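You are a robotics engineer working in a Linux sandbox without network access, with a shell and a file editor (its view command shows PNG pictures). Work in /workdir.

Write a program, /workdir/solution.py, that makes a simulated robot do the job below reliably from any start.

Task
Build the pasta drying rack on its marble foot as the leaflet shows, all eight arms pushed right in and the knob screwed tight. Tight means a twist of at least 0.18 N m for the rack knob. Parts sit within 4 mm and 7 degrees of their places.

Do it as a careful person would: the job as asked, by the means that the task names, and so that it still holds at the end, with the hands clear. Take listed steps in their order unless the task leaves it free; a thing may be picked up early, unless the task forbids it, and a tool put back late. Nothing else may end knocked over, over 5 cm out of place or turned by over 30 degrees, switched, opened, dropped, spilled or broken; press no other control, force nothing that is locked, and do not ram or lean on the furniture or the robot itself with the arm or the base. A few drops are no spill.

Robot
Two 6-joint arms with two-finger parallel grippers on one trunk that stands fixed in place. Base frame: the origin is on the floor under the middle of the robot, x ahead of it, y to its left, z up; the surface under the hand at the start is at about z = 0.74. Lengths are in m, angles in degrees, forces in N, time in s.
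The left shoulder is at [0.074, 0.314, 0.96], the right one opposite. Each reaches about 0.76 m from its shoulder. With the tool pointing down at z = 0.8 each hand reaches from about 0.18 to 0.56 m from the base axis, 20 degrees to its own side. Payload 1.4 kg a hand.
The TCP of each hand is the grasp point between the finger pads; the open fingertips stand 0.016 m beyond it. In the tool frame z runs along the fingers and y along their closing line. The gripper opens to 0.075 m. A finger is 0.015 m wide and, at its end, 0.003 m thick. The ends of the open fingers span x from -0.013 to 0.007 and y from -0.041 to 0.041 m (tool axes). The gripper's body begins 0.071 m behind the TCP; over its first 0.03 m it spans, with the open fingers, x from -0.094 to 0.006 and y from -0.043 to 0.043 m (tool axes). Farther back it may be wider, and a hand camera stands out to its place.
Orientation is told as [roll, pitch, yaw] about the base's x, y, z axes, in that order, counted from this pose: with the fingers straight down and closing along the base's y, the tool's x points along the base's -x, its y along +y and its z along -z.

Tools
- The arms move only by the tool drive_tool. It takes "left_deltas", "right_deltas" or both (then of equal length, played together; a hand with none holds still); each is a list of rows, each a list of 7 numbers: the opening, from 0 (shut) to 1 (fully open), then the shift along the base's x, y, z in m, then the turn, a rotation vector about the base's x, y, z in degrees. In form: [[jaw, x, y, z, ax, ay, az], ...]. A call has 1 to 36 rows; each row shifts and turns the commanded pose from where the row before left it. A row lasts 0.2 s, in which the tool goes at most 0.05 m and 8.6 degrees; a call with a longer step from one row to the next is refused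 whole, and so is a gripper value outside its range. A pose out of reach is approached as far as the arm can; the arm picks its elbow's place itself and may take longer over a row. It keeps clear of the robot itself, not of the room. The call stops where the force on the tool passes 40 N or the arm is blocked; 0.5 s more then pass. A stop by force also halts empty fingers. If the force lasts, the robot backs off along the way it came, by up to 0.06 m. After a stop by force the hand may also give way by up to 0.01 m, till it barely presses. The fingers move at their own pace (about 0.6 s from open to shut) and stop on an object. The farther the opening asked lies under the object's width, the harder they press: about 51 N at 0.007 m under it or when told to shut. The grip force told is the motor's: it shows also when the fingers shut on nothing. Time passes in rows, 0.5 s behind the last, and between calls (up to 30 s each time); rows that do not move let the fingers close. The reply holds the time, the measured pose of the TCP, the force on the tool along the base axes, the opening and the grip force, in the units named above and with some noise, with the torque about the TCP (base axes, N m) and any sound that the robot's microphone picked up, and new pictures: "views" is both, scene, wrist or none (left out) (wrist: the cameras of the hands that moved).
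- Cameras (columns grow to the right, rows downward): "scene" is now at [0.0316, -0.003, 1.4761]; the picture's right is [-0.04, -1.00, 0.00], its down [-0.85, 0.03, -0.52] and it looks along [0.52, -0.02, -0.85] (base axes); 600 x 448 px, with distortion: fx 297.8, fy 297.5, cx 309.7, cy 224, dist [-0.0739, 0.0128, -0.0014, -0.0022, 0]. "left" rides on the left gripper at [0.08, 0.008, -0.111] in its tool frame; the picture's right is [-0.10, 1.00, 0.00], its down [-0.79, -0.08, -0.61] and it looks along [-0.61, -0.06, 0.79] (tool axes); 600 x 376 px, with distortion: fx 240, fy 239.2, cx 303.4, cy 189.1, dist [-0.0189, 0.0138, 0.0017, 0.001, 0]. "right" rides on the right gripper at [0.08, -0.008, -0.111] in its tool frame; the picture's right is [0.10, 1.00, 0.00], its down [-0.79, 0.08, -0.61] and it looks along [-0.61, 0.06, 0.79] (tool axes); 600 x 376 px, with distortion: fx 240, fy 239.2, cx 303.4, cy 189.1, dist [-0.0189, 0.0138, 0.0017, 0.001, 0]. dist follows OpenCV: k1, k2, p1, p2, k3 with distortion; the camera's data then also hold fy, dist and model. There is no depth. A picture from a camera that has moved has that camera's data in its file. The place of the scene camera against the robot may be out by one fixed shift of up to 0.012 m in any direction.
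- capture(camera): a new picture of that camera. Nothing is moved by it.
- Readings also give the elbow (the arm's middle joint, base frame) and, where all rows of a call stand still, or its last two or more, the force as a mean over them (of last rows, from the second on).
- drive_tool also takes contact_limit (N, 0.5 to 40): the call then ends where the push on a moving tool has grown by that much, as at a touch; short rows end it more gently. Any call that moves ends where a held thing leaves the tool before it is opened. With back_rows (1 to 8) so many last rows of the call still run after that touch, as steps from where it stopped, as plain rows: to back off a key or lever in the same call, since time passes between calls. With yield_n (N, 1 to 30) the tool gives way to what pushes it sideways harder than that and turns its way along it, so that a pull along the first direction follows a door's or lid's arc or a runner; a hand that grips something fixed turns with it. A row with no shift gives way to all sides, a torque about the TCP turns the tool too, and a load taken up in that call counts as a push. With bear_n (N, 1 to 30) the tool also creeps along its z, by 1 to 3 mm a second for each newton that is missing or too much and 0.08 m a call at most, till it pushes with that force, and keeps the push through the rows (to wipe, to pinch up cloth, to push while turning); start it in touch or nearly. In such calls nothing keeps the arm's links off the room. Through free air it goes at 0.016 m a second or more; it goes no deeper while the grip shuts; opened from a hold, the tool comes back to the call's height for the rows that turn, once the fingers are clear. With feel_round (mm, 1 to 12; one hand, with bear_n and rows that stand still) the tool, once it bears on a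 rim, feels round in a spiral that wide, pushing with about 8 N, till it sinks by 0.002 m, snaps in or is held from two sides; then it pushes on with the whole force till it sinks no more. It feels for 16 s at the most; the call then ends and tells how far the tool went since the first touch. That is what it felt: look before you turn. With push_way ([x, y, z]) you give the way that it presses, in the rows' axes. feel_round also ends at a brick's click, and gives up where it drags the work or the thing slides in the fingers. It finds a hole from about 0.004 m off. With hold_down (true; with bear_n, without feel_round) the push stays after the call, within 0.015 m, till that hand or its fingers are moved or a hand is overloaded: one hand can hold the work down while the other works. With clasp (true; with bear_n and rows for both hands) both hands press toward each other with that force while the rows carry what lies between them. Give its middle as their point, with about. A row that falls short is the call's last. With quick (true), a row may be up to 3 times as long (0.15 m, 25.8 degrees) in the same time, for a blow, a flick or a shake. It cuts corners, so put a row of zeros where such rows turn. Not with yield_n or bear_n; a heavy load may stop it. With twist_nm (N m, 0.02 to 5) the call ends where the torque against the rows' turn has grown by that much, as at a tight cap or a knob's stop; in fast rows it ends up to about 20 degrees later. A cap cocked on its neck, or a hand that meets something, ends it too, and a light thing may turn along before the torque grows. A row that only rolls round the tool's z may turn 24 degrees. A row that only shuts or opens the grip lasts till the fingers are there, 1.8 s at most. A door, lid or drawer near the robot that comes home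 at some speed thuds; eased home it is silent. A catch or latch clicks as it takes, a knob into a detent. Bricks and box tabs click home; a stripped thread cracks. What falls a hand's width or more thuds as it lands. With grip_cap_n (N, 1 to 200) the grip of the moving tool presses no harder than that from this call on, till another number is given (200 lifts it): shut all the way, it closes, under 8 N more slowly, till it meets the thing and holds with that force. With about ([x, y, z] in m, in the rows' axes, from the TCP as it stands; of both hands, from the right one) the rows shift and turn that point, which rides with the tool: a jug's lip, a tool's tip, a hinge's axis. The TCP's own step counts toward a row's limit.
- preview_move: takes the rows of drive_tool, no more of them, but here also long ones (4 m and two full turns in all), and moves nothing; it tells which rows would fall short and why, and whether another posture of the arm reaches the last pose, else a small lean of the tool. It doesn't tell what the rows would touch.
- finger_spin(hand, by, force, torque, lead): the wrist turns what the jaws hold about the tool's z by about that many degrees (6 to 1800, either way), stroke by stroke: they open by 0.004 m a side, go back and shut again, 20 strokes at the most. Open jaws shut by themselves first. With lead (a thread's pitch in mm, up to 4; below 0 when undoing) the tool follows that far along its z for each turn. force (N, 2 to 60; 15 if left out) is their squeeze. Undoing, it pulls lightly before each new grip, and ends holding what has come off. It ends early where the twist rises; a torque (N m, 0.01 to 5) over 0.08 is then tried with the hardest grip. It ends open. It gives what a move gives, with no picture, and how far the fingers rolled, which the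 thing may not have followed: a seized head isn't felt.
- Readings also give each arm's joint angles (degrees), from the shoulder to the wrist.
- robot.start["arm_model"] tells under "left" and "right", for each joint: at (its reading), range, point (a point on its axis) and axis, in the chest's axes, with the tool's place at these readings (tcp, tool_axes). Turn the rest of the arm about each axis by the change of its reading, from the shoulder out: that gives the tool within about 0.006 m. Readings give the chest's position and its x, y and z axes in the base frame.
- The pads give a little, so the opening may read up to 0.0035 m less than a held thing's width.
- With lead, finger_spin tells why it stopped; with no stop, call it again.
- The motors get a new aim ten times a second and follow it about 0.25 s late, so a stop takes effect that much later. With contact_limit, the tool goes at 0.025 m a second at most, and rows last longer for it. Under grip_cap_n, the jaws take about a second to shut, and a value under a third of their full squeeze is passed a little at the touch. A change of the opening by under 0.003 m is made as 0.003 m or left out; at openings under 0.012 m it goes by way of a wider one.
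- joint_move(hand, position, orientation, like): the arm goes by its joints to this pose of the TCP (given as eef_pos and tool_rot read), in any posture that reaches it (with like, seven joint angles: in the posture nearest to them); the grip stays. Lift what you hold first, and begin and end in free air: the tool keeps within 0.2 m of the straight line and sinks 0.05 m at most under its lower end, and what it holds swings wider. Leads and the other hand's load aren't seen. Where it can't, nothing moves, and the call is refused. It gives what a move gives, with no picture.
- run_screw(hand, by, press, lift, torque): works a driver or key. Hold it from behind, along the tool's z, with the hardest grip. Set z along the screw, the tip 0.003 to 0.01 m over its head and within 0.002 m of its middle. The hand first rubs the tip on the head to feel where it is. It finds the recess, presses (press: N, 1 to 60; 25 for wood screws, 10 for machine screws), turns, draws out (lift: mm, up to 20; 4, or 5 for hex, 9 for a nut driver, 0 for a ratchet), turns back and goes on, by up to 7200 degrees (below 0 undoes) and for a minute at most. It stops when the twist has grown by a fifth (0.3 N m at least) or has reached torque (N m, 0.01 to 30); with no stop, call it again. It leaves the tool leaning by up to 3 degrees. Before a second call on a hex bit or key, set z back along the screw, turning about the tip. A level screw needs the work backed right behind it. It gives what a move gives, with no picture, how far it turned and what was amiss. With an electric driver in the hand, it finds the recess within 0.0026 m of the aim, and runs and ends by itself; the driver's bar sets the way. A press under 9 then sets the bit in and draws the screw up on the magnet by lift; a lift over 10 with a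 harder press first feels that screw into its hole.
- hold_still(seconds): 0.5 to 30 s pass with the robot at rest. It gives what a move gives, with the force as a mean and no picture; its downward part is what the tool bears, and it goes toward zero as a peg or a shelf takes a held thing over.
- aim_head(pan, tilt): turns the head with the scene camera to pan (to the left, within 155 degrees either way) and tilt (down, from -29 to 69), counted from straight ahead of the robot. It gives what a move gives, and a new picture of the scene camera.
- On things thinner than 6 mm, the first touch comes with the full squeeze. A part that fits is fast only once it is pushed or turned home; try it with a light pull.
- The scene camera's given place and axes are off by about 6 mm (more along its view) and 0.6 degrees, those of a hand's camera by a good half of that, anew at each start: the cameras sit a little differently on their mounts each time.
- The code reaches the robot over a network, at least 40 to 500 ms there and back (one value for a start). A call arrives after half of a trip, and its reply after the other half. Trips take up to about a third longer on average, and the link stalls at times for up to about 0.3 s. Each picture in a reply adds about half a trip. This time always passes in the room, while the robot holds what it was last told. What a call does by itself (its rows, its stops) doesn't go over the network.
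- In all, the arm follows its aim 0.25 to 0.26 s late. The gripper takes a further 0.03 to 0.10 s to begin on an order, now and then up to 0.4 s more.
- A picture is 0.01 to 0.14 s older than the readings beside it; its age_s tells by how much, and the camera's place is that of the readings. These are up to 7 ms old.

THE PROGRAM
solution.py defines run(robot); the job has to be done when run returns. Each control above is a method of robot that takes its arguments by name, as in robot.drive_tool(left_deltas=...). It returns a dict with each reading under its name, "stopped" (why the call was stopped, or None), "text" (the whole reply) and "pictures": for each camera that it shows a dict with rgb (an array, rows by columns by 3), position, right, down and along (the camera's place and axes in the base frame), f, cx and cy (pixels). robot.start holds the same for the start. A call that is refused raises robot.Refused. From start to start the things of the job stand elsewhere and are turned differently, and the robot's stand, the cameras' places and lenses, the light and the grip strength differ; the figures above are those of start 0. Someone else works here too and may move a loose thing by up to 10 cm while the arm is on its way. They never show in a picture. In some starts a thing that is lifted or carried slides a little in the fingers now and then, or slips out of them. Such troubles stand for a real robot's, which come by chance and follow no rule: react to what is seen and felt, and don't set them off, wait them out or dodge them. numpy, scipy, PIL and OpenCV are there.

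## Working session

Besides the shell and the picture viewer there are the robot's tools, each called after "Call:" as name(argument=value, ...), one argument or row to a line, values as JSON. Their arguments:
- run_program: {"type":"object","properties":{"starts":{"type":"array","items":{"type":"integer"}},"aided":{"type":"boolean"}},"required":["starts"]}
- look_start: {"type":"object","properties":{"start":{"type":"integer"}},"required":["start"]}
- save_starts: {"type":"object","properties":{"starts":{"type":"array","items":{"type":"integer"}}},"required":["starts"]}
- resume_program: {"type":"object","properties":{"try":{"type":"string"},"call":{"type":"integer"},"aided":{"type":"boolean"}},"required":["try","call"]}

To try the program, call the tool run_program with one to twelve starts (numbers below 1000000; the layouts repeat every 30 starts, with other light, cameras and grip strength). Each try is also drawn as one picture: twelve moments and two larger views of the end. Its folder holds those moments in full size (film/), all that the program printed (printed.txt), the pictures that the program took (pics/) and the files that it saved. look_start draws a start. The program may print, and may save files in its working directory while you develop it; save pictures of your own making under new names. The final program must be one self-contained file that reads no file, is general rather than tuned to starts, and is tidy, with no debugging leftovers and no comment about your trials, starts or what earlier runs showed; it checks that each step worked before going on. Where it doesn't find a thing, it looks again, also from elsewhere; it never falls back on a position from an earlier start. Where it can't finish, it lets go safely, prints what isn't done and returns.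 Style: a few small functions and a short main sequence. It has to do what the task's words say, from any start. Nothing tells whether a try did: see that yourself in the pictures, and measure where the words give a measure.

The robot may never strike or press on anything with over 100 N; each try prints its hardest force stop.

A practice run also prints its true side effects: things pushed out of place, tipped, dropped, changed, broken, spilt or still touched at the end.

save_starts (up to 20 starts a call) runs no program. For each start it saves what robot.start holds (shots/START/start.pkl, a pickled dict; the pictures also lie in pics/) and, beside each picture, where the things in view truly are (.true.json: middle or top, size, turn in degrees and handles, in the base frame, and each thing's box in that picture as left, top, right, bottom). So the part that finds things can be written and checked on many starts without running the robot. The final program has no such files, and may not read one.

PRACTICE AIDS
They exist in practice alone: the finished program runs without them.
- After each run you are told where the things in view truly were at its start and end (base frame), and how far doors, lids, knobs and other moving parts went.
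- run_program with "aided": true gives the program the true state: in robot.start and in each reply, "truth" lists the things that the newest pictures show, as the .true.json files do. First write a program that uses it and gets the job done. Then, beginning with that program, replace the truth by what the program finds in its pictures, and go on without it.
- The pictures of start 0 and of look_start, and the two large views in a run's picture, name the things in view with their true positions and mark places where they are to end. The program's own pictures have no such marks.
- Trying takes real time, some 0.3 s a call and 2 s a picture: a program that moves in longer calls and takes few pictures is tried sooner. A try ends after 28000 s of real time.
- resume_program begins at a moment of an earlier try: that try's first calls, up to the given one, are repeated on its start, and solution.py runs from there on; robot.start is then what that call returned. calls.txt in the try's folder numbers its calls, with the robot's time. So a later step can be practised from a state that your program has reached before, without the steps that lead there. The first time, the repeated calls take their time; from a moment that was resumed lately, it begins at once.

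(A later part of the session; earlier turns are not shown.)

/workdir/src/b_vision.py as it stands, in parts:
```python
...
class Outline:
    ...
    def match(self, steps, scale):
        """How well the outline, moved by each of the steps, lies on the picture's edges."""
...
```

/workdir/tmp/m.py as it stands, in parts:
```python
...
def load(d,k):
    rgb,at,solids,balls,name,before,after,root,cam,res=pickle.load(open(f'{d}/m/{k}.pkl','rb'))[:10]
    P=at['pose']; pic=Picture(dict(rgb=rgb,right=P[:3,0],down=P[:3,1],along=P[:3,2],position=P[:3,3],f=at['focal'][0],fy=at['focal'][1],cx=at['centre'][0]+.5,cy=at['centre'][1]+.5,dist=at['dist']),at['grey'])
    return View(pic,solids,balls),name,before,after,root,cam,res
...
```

```bash
cd /workdir && sed -n '/=== step 11/,$p' runs/031_start228/log.txt | cut -c1-175 | head -60; grep -hE "\] in " runs/031_start228/log.txt runs/031_start137/log.txt
```

```text
[866 1802s] === step 11 the last check of the arms
[867 1811s]     L 36r (-178.8 470.2 -88.4 | -0.3 46.5 98.9) -> (188.5 543.5 981.2) F[-1.2, -0.6, 0.7] T[-0.01, 0.02, -0.01] gap 0.0745    
[868 1812s]     L 1r (0.0 0.0 0.0 | 0.0 0.0 0.0) -> (188.5 543.5 981.3) F[-1.34, -0.93, -0.56] T[0.0, -0.02, -0.04] gap 0.0745    
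[869 1820s]     R 34r (-248.9 -481.0 -94.8 | -13.5 33.5 -130.6) -> (181.9 -559.4 989.1) F[1.94, -3.36, 1.77] T[0.02, 0.01, 0.02] gap 0.0448    
[870 1820s] #1134 scene sees marble foot: True q0.96 n171 |x|0.7 step (0.2 0.3 0.0 | 0.0 -0.0 1.0) est-true (8.7 5.9 -0.0) yaw -101.0 tilt 0
[870 1820s] #1135 scene sees rack post: True q0.63 n23 |x|0.3 step (-0.1 0.2 -0.0 | 0.0 0.0 -0.2) est-true (9.9 5.0 1.1) yaw 169.0 tilt 0
[870 1820s] #1136 scene sees light hub: True q0.83 n68 |x|0.3 step (0.1 -0.0 0.1 | 0.0 0.0 -0.0) est-true (10.4 4.9 1.6) yaw 169.0 tilt 0
[870 1820s] #1137 scene sees wooden spacer: True q0.65 n16 |x|0.3 step (0.1 -0.1 0.1 | -0.0 -0.0 0.1) est-true (10.0 4.9 2.7) yaw 126.0 tilt 0
[870 1820s] #1138 scene sees dark hub: True q0.72 n98 |x|0.3 step (0.0 -0.1 0.1 | 0.0 0.0 -0.1) est-true (10.5 5.0 1.4) yaw 168.0 tilt 0
[870 1820s] #1139 scene sees wooden washer: True q0.83 n47 |x|0.5 step (0.0 -0.2 -0.0 | 0.0 -0.0 -0.0) est-true (10.8 4.6 1.8) yaw 167.0 tilt 0
[870 1820s] #1140 scene sees rack knob: True q0.75 n36 |x|0.6 step (0.1 -0.1 0.3 | -0.1 0.0 -0.1) est-true (10.5 5.0 1.7) yaw -127.0 tilt 0
[870 1820s] #1141 scene sees rack arm: None q0.40 n10 |x|0.7 step (-0.1 -2.0 0.6 | -0.4 0.1 0.2) est-true (11.2 5.0 0.9) yaw -100.0 tilt 12
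[870 1820s] #1142 scene sees rack arm: True q0.95 n57 |x|0.6 step (-1.1 -0.7 -0.3 | 0.1 0.0 -0.5) est-true (10.1 4.4 0.6) yaw -100.0 tilt 12
[870 1820s] check 0.7
[870 1820s] #1143 scene sees rack arm: None q0.45 n9 |x|1.1 step (1.0 -2.0 1.1 | -0.2 -0.8 -1.3) est-true (9.1 7.5 0.8) yaw -11.0 tilt 12
[870 1820s] #1144 scene sees rack arm: True q0.85 n19 |x|1.1 step (1.0 -1.9 1.1 | -0.2 -0.8 -1.3) est-true (10.1 5.6 1.9) yaw -11.0 tilt 12
[870 1820s] check 1.2
[870 1820s] #1145 scene sees rack arm: None q0.30 n9 |x|0.7 step (0.6 1.7 0.9 | 0.6 -0.1 -0.2) est-true (7.9 4.5 1.0) yaw 80.0 tilt 12
[870 1820s] #1146 scene sees rack arm: True q0.91 n53 |x|0.8 step (0.7 1.7 1.0 | 0.6 -0.1 -0.3) est-true (8.6 6.2 1.9) yaw 80.0 tilt 12
[870 1820s] check 1.7
[870 1820s] #1147 scene sees rack arm: None q0.50 n13 |x|1.0 step (-1.7 1.7 -0.4 | -0.0 -0.4 -1.1) est-true (10.6 2.4 1.0) yaw 170.0 tilt 12
[870 1820s] #1148 scene sees rack arm: True q0.91 n65 |x|1.1 step (-1.8 1.8 -0.5 | -0.0 -0.4 -0.9) est-true (8.8 4.2 0.5) yaw 170.0 tilt 12
[870 1820s] check 1.9
[870 1820s] #1149 scene sees rack arm: None q0.35 n10 |x|1.0 step (-0.2 -1.8 1.5 | -0.9 -0.6 -0.6) est-true (10.8 6.1 0.9) yaw -55.0 tilt 34
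[870 1820s] #1150 scene sees rack arm: True q0.75 n60 |x|0.9 step (-0.5 -1.5 1.3 | -0.8 -0.6 -0.1) est-true (10.3 4.6 2.2) yaw -55.0 tilt 34
[870 1820s] check 0.9
[870 1820s] #1151 scene sees rack arm: None q0.54 n11 |x|0.8 step (0.6 0.8 1.5 | 0.6 -0.9 0.1) est-true (9.3 5.2 0.7) yaw 36.0 tilt 12
[870 1820s] #1152 scene sees rack arm: True q0.98 n55 |x|0.9 step (0.9 0.4 1.4 | 0.6 -0.8 0.4) est-true (10.2 5.6 2.0) yaw 36.0 tilt 12
[870 1820s] check 0.8
[870 1820s] #1153 scene sees rack arm: None q0.09 n10 |x|0.4 step (-0.5 0.7 0.0 | -0.0 -0.0 -0.0) est-true (6.3 2.6 0.7) yaw 123.0 tilt 34
[870 1820s] #1154 scene sees rack arm: True q0.74 n76 |x|2.2 step (3.0 3.3 0.4 | 0.2 0.1 -0.6) est-true (9.3 5.8 1.0) yaw 123.0 tilt 34
[870 1820s] check 1.1
[870 1820s] #1155 scene sees rack arm: None q0.50 n10 |x|0.4 step (-0.5 -0.7 -0.2 | 0.1 -0.1 0.1) est-true (11.2 5.0 1.0) yaw -145.0 tilt 34
[870 1820s] #1156 scene sees rack arm: True q0.97 n70 |x|0.3 step (-0.4 -0.1 0.0 | -0.0 0.0 0.3) est-true (10.8 4.9 1.0) yaw -145.0 tilt 34
[870 1820s] check 0.3
[871 1829s]     R 35r (228.9 491.0 40.1 | 11.2 -33.1 128.5) -> (410.8 -71.3 1029.0) F[1.11, -2.95, 2.51] T[-0.04, 0.06, 0.08] gap 0.0749    
[872 1829s] #1157 right sees rack post: True q0.80 n17 |x|2.1 step (-4.6 0.7 -0.0 | 0.0 0.2 -0.5) est-true (11.6 -1.1 0.3) yaw 169.0 tilt 3
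[872 1829s] #1158 right sees marble foot: None q0.00 n0 |x|0.0 step (0.0 0.0 0.0 | 0.0 0.0 0.0) est-true (8.4 6.1 0.0) yaw -101.0 tilt 0
[872 1829s] #1159 right sees light hub: False q0.32 n154 |x|2.0 step (0.1 2.3 2.9 | 0.1 -0.1 -0.1) est-true (13.0 -3.1 0.8) yaw 169.0 tilt 3
[872 1829s] TROUBLE Lost('the light hub is not where it was') ['check_arms', 'fit_arms', 'push_again', 'present', 'confirm']
[873 1832s]     R 7r (-7.0 -35.8 33.7 | 0.0 -0.1 -0.1) -> (403.7 -105.9 1061.6) F[0.02, 0.93, -2.45] T[0.02, 0.01, -0.01] gap 0.0749    
[874 1840s]     R 33r (-222.7 -454.1 -72.7 | -12.4 33.5 -127.7) -> (180.1 -560.9 989.7) F[0.53, -2.07, 0.69] T[0.02, -0.04, 0.01] gap 0.0749    
[875 1840s] #1160 scene sees marble foot: True q0.97 n175 |x|0.2 step (0.1 -0.0 0.0 | 0.0 -0.0 0.0) est-true (8.5 6.1 0.0) yaw -101.0 tilt 0
[875 1840s] #1161 scene sees rack post: True q0.76 n24 |x|0.1 step (0.0 0.1 -0.0 | 0.0 0.0 -0.1) est-true (9.6 6.0 1.3) yaw 169.0 tilt 0
[875 1840s] #1162 scene sees light hub: True q0.86 n68 |x|0.1 step (-0.0 -0.0 0.0 | 0.0 0.0 0.0) est-true (9.0 4.9 1.8) yaw 169.0 tilt 0
[875 1840s] #1163 scene sees wooden spacer: True q0.72 n16 |x|0.1 step (-0.0 -0.0 0.0 | -0.0 -0.0 -0.0) est-true (9.7 4.9 2.8) yaw 126.0 tilt 0
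[875 1840s] #1164 scene sees dark hub: True q0.79 n97 |x|0.2 step (-0.0 -0.1 0.1 | 0.0 0.0 -0.0) est-true (10.1 4.9 1.6) yaw 168.0 tilt 0
[875 1840s] #1165 scene sees wooden washer: True q0.84 n45 |x|0.3 step (-0.0 -0.1 -0.0 | 0.0 -0.0 -0.0) est-true (10.4 5.6 2.0) yaw 167.0 tilt 0
[875 1840s] #1166 scene sees rack knob: True q0.64 n33 |x|0.5 step (0.1 -0.1 0.2 | -0.1 0.0 -0.1) est-true (10.1 5.9 1.9) yaw -127.0 tilt 0
[875 1840s] #1167 scene sees rack arm: None q0.35 n10 |x|0.5 step (-0.2 -1.6 0.1 | -0.1 0.0 0.0) est-true (9.6 5.7 0.9) yaw -100.0 tilt 12
[875 1840s] #1168 scene sees rack arm: True q0.91 n57 |x|0.5 step (-0.3 -1.4 0.1 | -0.1 0.0 0.0) est-true (9.3 4.2 1.0) yaw -100.0 tilt 12
[875 1840s] check 2.0
[875 1840s] #1169 scene sees rack arm: None q0.45 n9 |x|0.1 step (0.3 -0.1 0.0 | -0.0 -0.0 -0.0) est-true (9.6 5.6 2.0) yaw -11.0 tilt 12
[875 1840s] #1170 scene sees rack arm: True q0.85 n19 |x|0.2 step (0.4 -0.1 0.0 | -0.0 -0.0 -0.0) est-true (10.1 5.6 2.0) yaw -11.0 tilt 12
[875 1840s] check 1.5
[875 1840s] #1171 scene sees rack arm: None q0.25 n9 |x|0.2 step (-0.0 0.2 -0.0 | -0.0 0.0 0.0) est-true (8.3 6.2 1.9) yaw 80.0 tilt 12
[875 1840s] #1172 scene sees rack arm: True q0.92 n53 |x|0.1 step (0.0 0.2 -0.0 | -0.0 0.0 0.0) est-true (8.3 6.5 1.9) yaw 80.0 tilt 12
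[875 1840s] check 1.8
[875 1840s] #1173 scene sees rack arm: None q0.40 n10 |x|0.9 step (2.8 -0.5 0.1 | 0.0 0.0 0.0) est-true (8.6 5.3 0.6) yaw 170.0 tilt 12
[875 1840s] #1174 scene sees rack arm: True q0.76 n64 |x|0.4 step (-0.1 0.2 0.0 | 0.0 -0.0 0.1) est-true (8.5 5.4 0.7) yaw 170.0 tilt 12
[244 621s] in (7.6 -0.2 8.0)
[259 643s] in (1.7 1.3 3.1)
[318 738s] in (1.5 0.6 4.0)
[361 818s] in (1.2 0.3 3.8)
[404 897s] in (0.1 1.3 3.4)
[506 1077s] in (0.3 -0.2 5.2)
[555 1162s] in (0.1 1.5 3.4)
[600 1248s] in (-0.1 1.0 3.6)
[696 1392s] in (0.4 0.6 3.6)
[296 690s] in (0.1 1.3 4.0)
[441 913s] in (0.0 -0.1 3.6)
[485 989s] in (0.0 0.5 3.8)
[563 1106s] in (0.2 -0.0 3.4)
[865 1579s] in (0.4 0.3 3.3)
[977 1758s] in (1.2 -0.2 3.7)
```

```bash
cd /workdir && for r in 031_start137 031_start228; do sed -n '/=== step 4/,/=== step 5/p;/=== step 7/,/=== step 8/p' runs/$r/log.txt | grep -E "line up|to go|TROUBLE|pushed" | cut -c1-90 | awk '{printf "%s%s",$0,(NR%2?"   ||  ":"\n")}'; echo; done
```

```text
[272 660s] line up (21.6 9.4) (0.2 -0.0 2.8 | -1.6 -3.1 0.2)   ||  [280 669s] line up (21.2 8.3) (0.2 0.6 2.7 | -1.7 -2.4 -0.0)
[288 678s] line up (22.8 0.6) (1.6 -0.9 0.5 | -0.0 0.1 0.2)   ||  [291 683s] to go 0.005 (6.7 0.5)
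[292 686s] pushed (-6.5 1.0)   ||  [331 753s] line up (20.7 0.7) (-0.4 0.1 0.2 | -0.4 -0.1 0.1)
[334 759s] to go 0.005 (17.9 1.2)   ||  [335 762s] TROUBLE Trouble('the rack arm caught on the way in') ['fit_arms', 'fit_dowel', 
[349 778s] line up (21.6 9.9) (-0.3 -0.8 3.8 | -2.0 -2.6 0.2)   ||  [357 787s] line up (21.2 0.4) (0.4 0.1 0.1 | 0.1 -0.0 0.0)
[360 793s] to go 0.005 (19.9 18.9)   ||  [361 796s] TROUBLE Trouble('the rack arm caught on the way in') ['fit_arms', 'fit_dowel', 
[375 812s] line up (21.2 8.2) (0.3 0.3 -2.2 | 1.9 2.5 0.2)   ||  [383 821s] line up (21.5 0.9) (0.1 -0.7 1.4 | 0.6 1.0 -0.0)
[386 827s] to go 0.005 (19.7 17.3)   ||  [387 830s] TROUBLE Trouble('the rack arm caught on the way in') ['fit_arms', 'fit_dowel', 
[417 883s] line up (20.3 1.0) (-0.2 0.9 0.3 | -0.2 0.0 0.2)   ||  [425 892s] line up (22.0 1.3) (1.5 0.4 -0.8 | -0.0 -0.1 0.0)
[433 901s] line up (22.3 1.8) (1.9 0.4 -0.2 | 0.2 -0.3 0.2)   ||  [436 906s] to go 0.005 (5.1 1.7)
[437 909s] pushed (-6.3 1.5)   ||  [477 977s] line up (21.1 0.4) (-0.0 -0.2 0.9 | 0.0 0.3 0.3)
[480 982s] to go 0.005 (6.6 1.1)   ||  [481 985s] pushed (-5.3 0.3)
[521 1053s] line up (21.3 0.3) (0.2 -0.1 -0.5 | -0.2 -0.4 -0.1)   ||  [524 1059s] to go 0.005 (18.3 1.0)
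[525 1061s] TROUBLE Trouble('the rack arm caught on the way in') ['fit_arms', 'fit_dowel',   ||  [539 1077s] line up (21.2 1.7) (1.0 1.0 -0.2 | 0.2 -0.1 0.2)
[547 1086s] line up (21.5 2.0) (1.5 1.3 -0.3 | 0.2 0.0 -0.0)   ||  [555 1094s] line up (20.6 0.9) (-0.6 -0.2 -0.5 | 0.2 -0.0 -0.1)
[558 1100s] to go 0.005 (5.3 0.3)   ||  [559 1103s] pushed (-6.0 0.4)
[663 1273s] line up (21.4 1.5) (-0.7 -0.5 -0.1 | 0.7 -0.0 0.2)   ||  [671 1282s] line up (20.0 1.5) (-1.2 0.8 0.4 | 0.0 0.3 -0.2)
[679 1291s] line up (20.9 2.5) (-0.1 0.1 1.4 | -0.5 -0.4 -0.1)   ||  [679 1291s] TROUBLE Trouble('the rack arm could not be lined up') ['fit_arms', 'fit_dowel'
[693 1308s] line up (21.4 1.3) (-0.1 -0.4 -0.5 | 0.4 0.2 -0.1)   ||  [701 1317s] line up (20.1 3.3) (-2.3 0.5 -1.4 | 0.4 0.2 -0.2)
[709 1326s] line up (20.8 1.1) (-0.8 0.1 0.6 | -0.2 -0.1 0.2)   ||  [712 1332s] to go 0.005 (6.1 0.9)
[713 1335s] pushed (-10.1 0.7)   ||  [715 1338s] TROUBLE Trouble('the left arm was stopped: out of reach') ['fit_arms', 'fit_do
[752 1402s] line up (20.6 9.6) (-0.3 0.4 -1.6 | 4.0 1.0 0.3)   ||  [760 1411s] line up (21.4 1.7) (0.1 -0.5 -1.5 | 0.1 -0.1 -0.1)
[768 1420s] line up (21.5 0.5) (-0.7 -0.6 -1.1 | -0.4 -0.2 0.2)   ||  [771 1425s] to go 0.005 (18.9 2.5)
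[772 1428s] TROUBLE Trouble('the rack arm caught on the way in') ['fit_arms', 'fit_dowel',   ||  [798 1475s] TROUBLE Trouble('the left arm was stopped: out of reach') ['fit_arms', 'fit_do
[809 1490s] TROUBLE Trouble('the left arm was stopped: out of reach') ['fit_arms', 'fit_do   ||  [820 1506s] TROUBLE Trouble('the left arm was stopped: out of reach') ['fit_arms', 'fit_do
[849 1558s] line up (21.3 2.2) (-0.6 -0.4 1.3 | -0.4 -0.2 -0.1)   ||  [857 1567s] line up (21.0 0.3) (-0.7 -0.1 -0.3 | -0.1 0.1 0.2)
[860 1572s] to go 0.005 (5.6 0.6)   ||  [861 1575s] pushed (-7.7 0.6)
[902 1644s] line up (21.4 1.3) (-0.8 -0.6 0.2 | 0.1 -0.0 -0.2)   ||  [910 1652s] line up (20.7 2.8) (-0.9 0.2 -1.5 | 0.5 0.4 0.0)
[918 1662s] line up (21.0 1.5) (-1.2 -0.2 1.2 | 0.2 -0.2 0.0)   ||  [921 1667s] to go 0.005 (4.6 0.5)
[922 1670s] pushed (-10.5 2.3)   ||  [924 1673s] TROUBLE Trouble('the left arm was stopped: out of reach') ['fit_arms', 'fit_do
[961 1738s] line up (21.1 2.1) (-0.1 -0.2 1.9 | -0.1 0.1 -0.2)   ||  [969 1746s] line up (21.0 0.3) (-0.0 -0.0 0.2 | 0.0 -0.0 0.2)
[972 1752s] to go 0.005 (4.7 0.8)   ||  [973 1754s] pushed (-7.4 1.0)

[236 608s] line up (21.1 0.6) (0.0 -0.1 -0.6 | 0.3 -0.0 0.1)   ||  [239 614s] to go 0.005 (7.3 1.0)
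[240 618s] pushed (7.2 1.0)   ||  [255 640s] pushed (-5.9 1.1)
[294 709s] line up (21.2 2.0) (-0.0 -1.1 1.1 | -0.5 -0.3 0.2)   ||  [302 718s] line up (20.8 1.4) (-0.4 -1.1 1.0 | -0.0 0.0 0.1)
[310 727s] line up (21.6 0.2) (0.6 -0.1 -0.4 | -0.2 -0.1 0.0)   ||  [313 732s] to go 0.005 (8.0 0.2)
[314 735s] pushed (-6.8 0.5)   ||  [353 806s] line up (21.9 0.4) (0.8 -0.7 0.2 | 0.1 0.3 0.4)
[356 811s] to go 0.005 (6.6 1.1)   ||  [357 814s] pushed (-7.8 0.8)
[396 886s] line up (20.9 0.7) (-0.4 -1.0 -0.1 | 0.1 -0.1 0.2)   ||  [399 891s] to go 0.005 (4.8 1.0)
[400 894s] pushed (-7.0 1.0)   ||  [498 1065s] line up (20.7 0.7) (-0.4 0.1 -0.5 | 0.1 0.1 0.0)
[501 1070s] to go 0.005 (4.9 0.6)   ||  [502 1073s] pushed (-8.6 0.7)
[547 1151s] line up (20.6 0.7) (0.1 0.6 -0.9 | -0.2 0.1 -0.2)   ||  [550 1156s] to go 0.005 (4.4 0.7)
[551 1159s] pushed (-8.1 1.3)   ||  [592 1237s] line up (21.4 0.1) (0.3 -0.2 -0.2 | -0.0 -0.1 -0.1)
[595 1242s] to go 0.005 (4.7 3.2)   ||  [596 1245s] pushed (-8.6 0.9)
[638 1322s] line up (20.7 1.3) (-0.5 -0.1 1.2 | 0.1 0.1 -0.2)   ||  [646 1331s] line up (22.5 9.4) (0.5 -0.5 2.5 | -2.9 -2.5 -0.2)
[654 1340s] line up (21.4 1.6) (-0.8 -1.2 -0.4 | -0.2 0.0 -0.1)   ||  [657 1345s] to go 0.005 (15.4 1.5)
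[658 1348s] TROUBLE Trouble('the rack arm caught on the way in') ['fit_arms', 'fit_dowel',   ||  [672 1364s] line up (20.4 1.4) (0.0 0.7 -1.1 | -0.2 0.3 0.2)
[680 1372s] line up (21.5 1.0) (-0.0 -0.6 -1.0 | 0.0 -0.1 0.1)   ||  [688 1381s] line up (20.4 0.9) (-0.0 0.8 0.5 | -0.1 0.0 0.1)
[691 1386s] to go 0.005 (4.7 0.5)   ||  [692 1389s] pushed (-8.8 2.3)
```

```bash
cd /workdir && sed -n '/^\[341 /,/^\[361 /p' runs/031_start137/log.txt | grep -E "rack arm|line up|to go| L " | cut -c1-175
```

```text
[341 768s] #412 right sees rack arm: True q0.98 n99 |x|1.3 step (1.7 -0.6 -0.3 | -0.1 -0.1 -0.0) est-true (1.3 -5.2 0.8) yaw -34.0 tilt 14
[342 772s]     L 4r (18.0 -9.6 -21.8 | 0.3 -0.1 0.1) -> (384.5 -88.1 950.9) F[-1.95, 1.62, -0.28] T[0.03, 0.01, 0.0] gap 0.0108    
[343 773s]     L 3r (5.7 -3.6 0.7 | 0.2 0.1 -0.4) -> (390.6 -91.5 952.1) F[-3.86, 3.93, -1.31] T[-0.03, -0.02, 0.05] gap 0.0108    
[344 773s] #416 left sees rack arm: True q0.67 n45 |x|1.8 step (-0.5 0.1 4.4 | -1.8 -2.6 -0.1) est-true (0.7 -4.7 4.9) yaw -34.0 tilt 14
[345 773s] #420 right sees rack arm: False q0.25 n93 |x|0.3 step (-0.0 0.0 -0.0 | -0.1 -0.1 0.0) est-true (0.7 -4.7 4.9) yaw -34.0 tilt 14
[346 776s]     L 4r (4.5 -2.6 -3.7 | 1.6 2.8 -0.0) -> (395.5 -93.3 949.4) F[-2.78, 3.14, -0.68] T[0.02, -0.01, 0.02] gap 0.0108    
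[347 778s]     L 3r (2.8 -3.1 -1.0 | -0.1 0.3 0.3) -> (398.4 -95.6 947.3) F[-3.63, 4.56, -1.29] T[0.04, -0.01, 0.03] gap 0.0108    
[348 778s] #424 left sees rack arm: True q0.91 n47 |x|1.5 step (-0.4 0.4 -3.8 | 1.7 2.4 0.1) est-true (-0.1 -4.3 1.8) yaw -34.0 tilt 15
[349 778s] #428 right sees rack arm: True q0.93 n93 |x|0.7 step (0.5 -0.5 -0.4 | 0.1 0.1 0.0) est-true (0.4 -4.7 1.4) yaw -34.0 tilt 15
[349 778s] line up (21.6 9.9) (-0.3 -0.8 3.8 | -2.0 -2.6 0.2)
[350 781s]     L 4r (-13.6 8.3 3.9 | -2.0 -2.6 0.3) -> (384.6 -87.5 948.6) F[3.24, -3.72, 0.44] T[0.02, 0.03, -0.03] gap 0.0108    
[351 783s]     L 3r (5.9 -3.9 2.7 | -0.1 -0.7 -0.1) -> (389.8 -91.7 953.7) F[-3.47, 4.91, -1.27] T[-0.02, 0.03, 0.0] gap 0.0108    
[352 783s] #432 left sees rack arm: True q0.77 n45 |x|2.2 step (-0.2 0.0 5.6 | -2.4 -3.5 -0.1) est-true (0.5 -5.3 7.2) yaw -34.0 tilt 13
[353 783s] #436 right sees rack arm: False q0.27 n97 |x|0.1 step (-0.0 0.0 -0.1 | 0.0 0.0 -0.0) est-true (0.5 -5.3 7.2) yaw -34.0 tilt 13
[354 786s]     L 4r (4.4 -3.1 -6.3 | 3.1 3.6 -0.1) -> (395.3 -94.8 948.6) F[-0.95, 0.73, 0.36] T[0.01, -0.03, -0.02] gap 0.0108    
[355 787s]     L 3r (2.2 -2.3 -1.2 | -0.2 0.5 -0.1) -> (398.0 -96.7 946.9) F[-4.08, 4.9, -1.72] T[0.0, -0.04, -0.01] gap 0.0108    
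[356 787s] #440 left sees rack arm: True q0.69 n45 |x|0.2 step (-0.2 0.1 0.4 | -0.1 -0.2 -0.0) est-true (1.0 -4.6 6.8) yaw -34.0 tilt 15
[357 787s] #444 right sees rack arm: False q0.30 n93 |x|0.4 step (-0.1 -0.0 -0.3 | 0.1 0.1 -0.0) est-true (0.9 -4.6 6.8) yaw -34.0 tilt 15
[357 787s] line up (21.2 0.4) (0.4 0.1 0.1 | 0.1 -0.0 0.0)
[358 791s]     L 4r (4.5 -2.7 0.1 | 0.1 -0.0 0.0) -> (401.8 -99.8 947.7) F[-4.0, 4.45, -1.53] T[0.0, -0.01, 0.03] gap 0.0108    
[359 793s]     L 6r (9.8 -5.9 -0.5 | 0.2 -0.1 0.0) -> (406.5 -101.2 944.4) F[-6.54, 6.62, -0.33] T[-0.07, -0.09, 0.04] gap 0.0108    
[360 793s] #448 right sees rack arm: True q0.90 n95 |x|2.3 step (-0.8 0.3 -6.2 | 2.7 3.9 0.1) est-true (0.6 -4.8 1.5) yaw -34.0 tilt 16
[360 793s] to go 0.005 (19.9 18.9)
[361 796s]     L 7r (-14.4 12.6 8.5 | -4.3 -4.1 -0.5) -> (394.9 -91.8 952.7) F[4.14, -4.63, 0.55] T[0.04, 0.06, 0.02] gap 0.0108    
```

```bash
cd /workdir && sed -n '/^\[236 /,/^\[245 /p' runs/031_start228/log.txt | grep -vE "sees (marble|rack post)" | cut -c1-200; sed -n '/^\[654 /,/^\[658 /p' runs/031_start228/log.txt | grep -vE "sees (marble|rack post|wooden|light)" | cut -c1-200;  sed -n '/^\[521 /,/^\[525 /p' runs/031_start137/log.txt | grep -vE "sees (marble|rack post|wooden)" | cut -c1-200
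```

```text
[236 608s] #259 right sees light hub: True q0.85 n200 |x|0.4 step (0.1 -0.0 -0.0 | -0.0 0.0 0.0) est-true (10.6 5.8 1.9) yaw -12.0 tilt 0
[236 608s] #260 right sees rack arm: True q0.95 n99 |x|0.5 step (-0.5 0.1 0.2 | -0.0 -0.0 -0.0) est-true (10.1 5.4 1.8) yaw 168.0 tilt 12
[236 608s] line up (21.1 0.6) (0.0 -0.1 -0.6 | 0.3 -0.0 0.1)
[237 612s]     L 4r (4.8 -1.2 -0.6 | 0.2 -0.0 0.1) -> (318.9 12.2 936.1) F[-2.78, 3.78, -1.42] T[-0.04, 0.0, 0.01] gap 0.0109    
[238 614s]     L 6r (10.5 -1.3 -0.1 | -0.2 0.1 -0.1) -> (327.5 11.9 936.4) F[-0.3, -1.37, 0.48] T[0.06, 0.02, 0.03] gap 0.0109    
[239 614s] #263 right sees light hub: True q0.91 n198 |x|0.6 step (0.4 0.6 -0.1 | 0.0 0.1 0.2) est-true (10.1 5.8 1.8) yaw -12.0 tilt 0
[239 614s] #264 right sees rack arm: True q0.96 n85 |x|0.2 step (0.2 0.1 -0.1 | 0.0 0.2 -0.0) est-true (10.1 6.2 1.4) yaw 168.0 tilt 13
[239 614s] to go 0.005 (7.3 1.0)
[240 618s]     L 8r (14.6 -3.9 -0.6 | -0.2 -0.2 -0.3) -> (327.6 11.9 936.3) F[-0.77, -0.82, 0.8] T[0.05, -0.01, 0.02] gap 0.0109    
[240 618s] pushed (7.2 1.0)
[241 619s]     L 1r (0.0 0.0 0.0 | 0.0 0.0 0.0) -> (327.6 11.7 936.3) F[-1.76, 1.96, -0.79] T[0.04, 0.02, 0.01] gap 0.0297    
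[242 621s]     L 6r (-34.8 7.7 48.0 | 0.2 -0.3 -0.0) -> (294.7 19.1 983.8) F[1.31, -1.97, -0.32] T[0.01, 0.04, -0.01] gap 0.0297    
[243 621s] #265 right sees light hub: True q0.87 n192 |x|1.5 step (-0.0 0.4 0.2 | -0.3 -1.5 -0.1) est-true (10.1 6.2 2.0) yaw -13.0 tilt 2
[243 621s] #266 right sees rack arm: False q0.40 n16 |x|2.1 step (-2.9 -3.2 -2.1 | -0.5 -1.5 2.6) est-true (17.4 4.6 6.3) yaw 168.0 tilt 14
[243 621s] #267 right sees rack arm: True q0.97 n106 |x|2.2 step (-3.1 -1.9 -2.8 | -0.5 -2.3 2.0) est-true (14.4 2.7 3.5) yaw 168.0 tilt 14
[244 621s] #268 left sees light hub: True q0.83 n98 |x|0.8 step (-0.7 -1.3 0.2 | -0.1 -0.1 -0.2) est-true (9.9 5.9 2.1) yaw -13.0 tilt 2
[244 621s] #269 left sees rack arm: True q0.87 n97 |x|2.7 step (-5.2 3.7 -2.2 | -0.4 -1.3 -2.0) est-true (9.8 6.2 1.4) yaw 168.0 tilt 14
[244 621s] in (7.6 -0.2 8.0)
[245 624s]     R 3r (6.7 -3.1 4.0 | -0.0 -0.3 -1.0) -> (408.7 -65.5 1030.8) F[-1.66, -0.1, -1.68] T[0.02, 0.0, 0.04] gap 0.0749    
[654 1340s] #864 right sees dark hub: True q0.88 n186 |x|0.6 step (0.0 -0.1 -0.0 | 0.0 -0.0 0.0) est-true (8.8 5.9 1.5) yaw 175.0 tilt 0
[654 1340s] #865 right sees rack arm: True q0.89 n106 |x|0.9 step (-0.6 0.7 0.3 | -0.1 -0.1 0.0) est-true (9.5 5.1 0.3) yaw 130.0 tilt 39
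[654 1340s] line up (21.4 1.6) (-0.8 -1.2 -0.4 | -0.2 0.0 -0.1)
[655 1343s]     L 4r (2.5 -5.0 -0.4 | -0.1 0.0 -0.1) -> (358.9 77.8 1005.7) F[-2.73, 2.38, -2.22] T[0.01, -0.03, -0.05] gap 0.0105    
[656 1345s]     L 6r (7.6 -8.6 1.3 | -0.3 -0.2 -0.1) -> (365.1 70.1 1006.4) F[-3.99, 3.82, -1.83] T[0.0, -0.12, 0.03] gap 0.0105    
[657 1345s] #870 right sees dark hub: False q0.38 n198 |x|1.3 step (0.3 -0.3 0.3 | 0.2 0.2 1.9) est-true (7.2 6.8 0.5) yaw 172.0 tilt 3
[657 1345s] #871 right sees rack arm: True q0.90 n94 |x|0.1 step (-0.0 0.0 0.2 | -0.0 -0.0 -0.0) est-true (8.7 4.7 1.4) yaw 131.0 tilt 39
[657 1345s] to go 0.005 (15.4 1.5)
[658 1348s]     L 5r (-13.5 18.0 1.2 | -0.3 0.1 -0.9) -> (354.9 86.0 1008.3) F[2.77, -2.32, 1.57] T[0.01, 0.0, 0.01] gap 0.0105    
[521 1053s] #671 right sees light hub: True q0.87 n185 |x|0.7 step (0.0 -0.2 -0.0 | 0.0 0.0 0.0) est-true (0.5 -4.0 1.4) yaw -32.0 tilt 0
[521 1053s] #672 right sees rack arm: True q0.91 n102 |x|0.6 step (0.1 -0.1 0.1 | -0.1 -0.2 0.0) est-true (-0.2 -3.3 0.6) yaw -32.0 tilt 10
[521 1053s] line up (21.3 0.3) (0.2 -0.1 -0.5 | -0.2 -0.4 -0.1)
[522 1056s]     L 4r (4.5 -2.8 -0.4 | -0.2 -0.4 -0.1) -> (397.3 -103.7 950.9) F[-3.51, 4.37, -1.09] T[-0.04, 0.01, 0.01] gap 0.0108    
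[523 1059s]     L 7r (10.8 -5.8 0.9 | -0.1 -0.2 -0.1) -> (405.6 -107.5 950.9) F[-3.46, 1.23, 3.91] T[-0.07, -0.2, 0.04] gap 0.0108    
[524 1059s] #675 right sees light hub: True q0.81 n176 |x|2.6 step (0.6 1.9 0.2 | 0.7 1.2 -2.2) est-true (0.7 -3.9 1.6) yaw -35.0 tilt 2
[524 1059s] #676 right sees rack arm: True q0.91 n99 |x|0.8 step (-1.0 0.9 0.6 | -0.7 -1.0 -0.0) est-true (0.1 -2.0 -0.1) yaw -32.0 tilt 10
[524 1059s] to go 0.005 (18.3 1.0)
[525 1061s]     L 6r (-11.6 17.6 5.4 | 1.3 2.0 -3.6) -> (397.7 -92.6 954.9) F[3.15, -4.77, 0.27] T[0.03, -0.03, 0.05] gap 0.0108    
```

```bash
cd /workdir && python3 - <<'E'
import pickle,glob,re,collections
C=collections.Counter()
for d in sorted(glob.glob('runs/03[01]_start*')):
    f=open(d+'/raw.pkl','rb')
    while True:
        try: n,name,k,o=pickle.load(f)
        except Exception: break
        if d.endswith('228') and n==240: print(o['text'][:600])
        for l in o['text'].split('\n'):
            if not re.match(r'^(time|left_|right_|chest|head pan)',l): C[re.sub(r'-?[\d.]+','#',l)[:260]]+=1
for k,v in C.most_common(30): print(v,k)
E
```

```text
time: 617.7
left_eef_pos: [0.3276, 0.0119, 0.9363]
left_tool_rot: [5.4, -35.3, -16.5]
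left_contact_force: [-0.6, -0.7, 0.1]
left_mean force: [-0.77, -0.82, 0.8]
left_torque: [0.05, -0.01, 0.02]
left_finger_gap: 0.0109
left_finger_force: 53.3
left_joint angles: [54.2, 11.7, 0.0, 104.6, 37.5, 115.2, 33.5]
left_elbow: [0.1029, 0.2399, 1.218]
right_eef_pos: [0.4022, -0.0625, 1.0265]
right_tool_rot: [0.7, -48.8, 79.1]
right_contact_force: [1.2, 0.1, -0.3]
right_mean force: [1.08, 0.27, -0.14]
right_torque: [0.01, 0.01, 0.01]
right_finger_gap: 0.0749
right_finger_force: 0.1
right_joint angles: [23.6
1710 right joints allow a turn about the tool's z of: [#, #]
1352 left joints allow a turn about the tool's z of: [#, #]
6 stopped in row # (right hand): the torque grew by the amount asked; the commanded pose is now the measured one
5 left hand out of reach, approached as far as the arm can: row # (row #: the arm can't take that pose from this posture; short by # m and # degrees)
```

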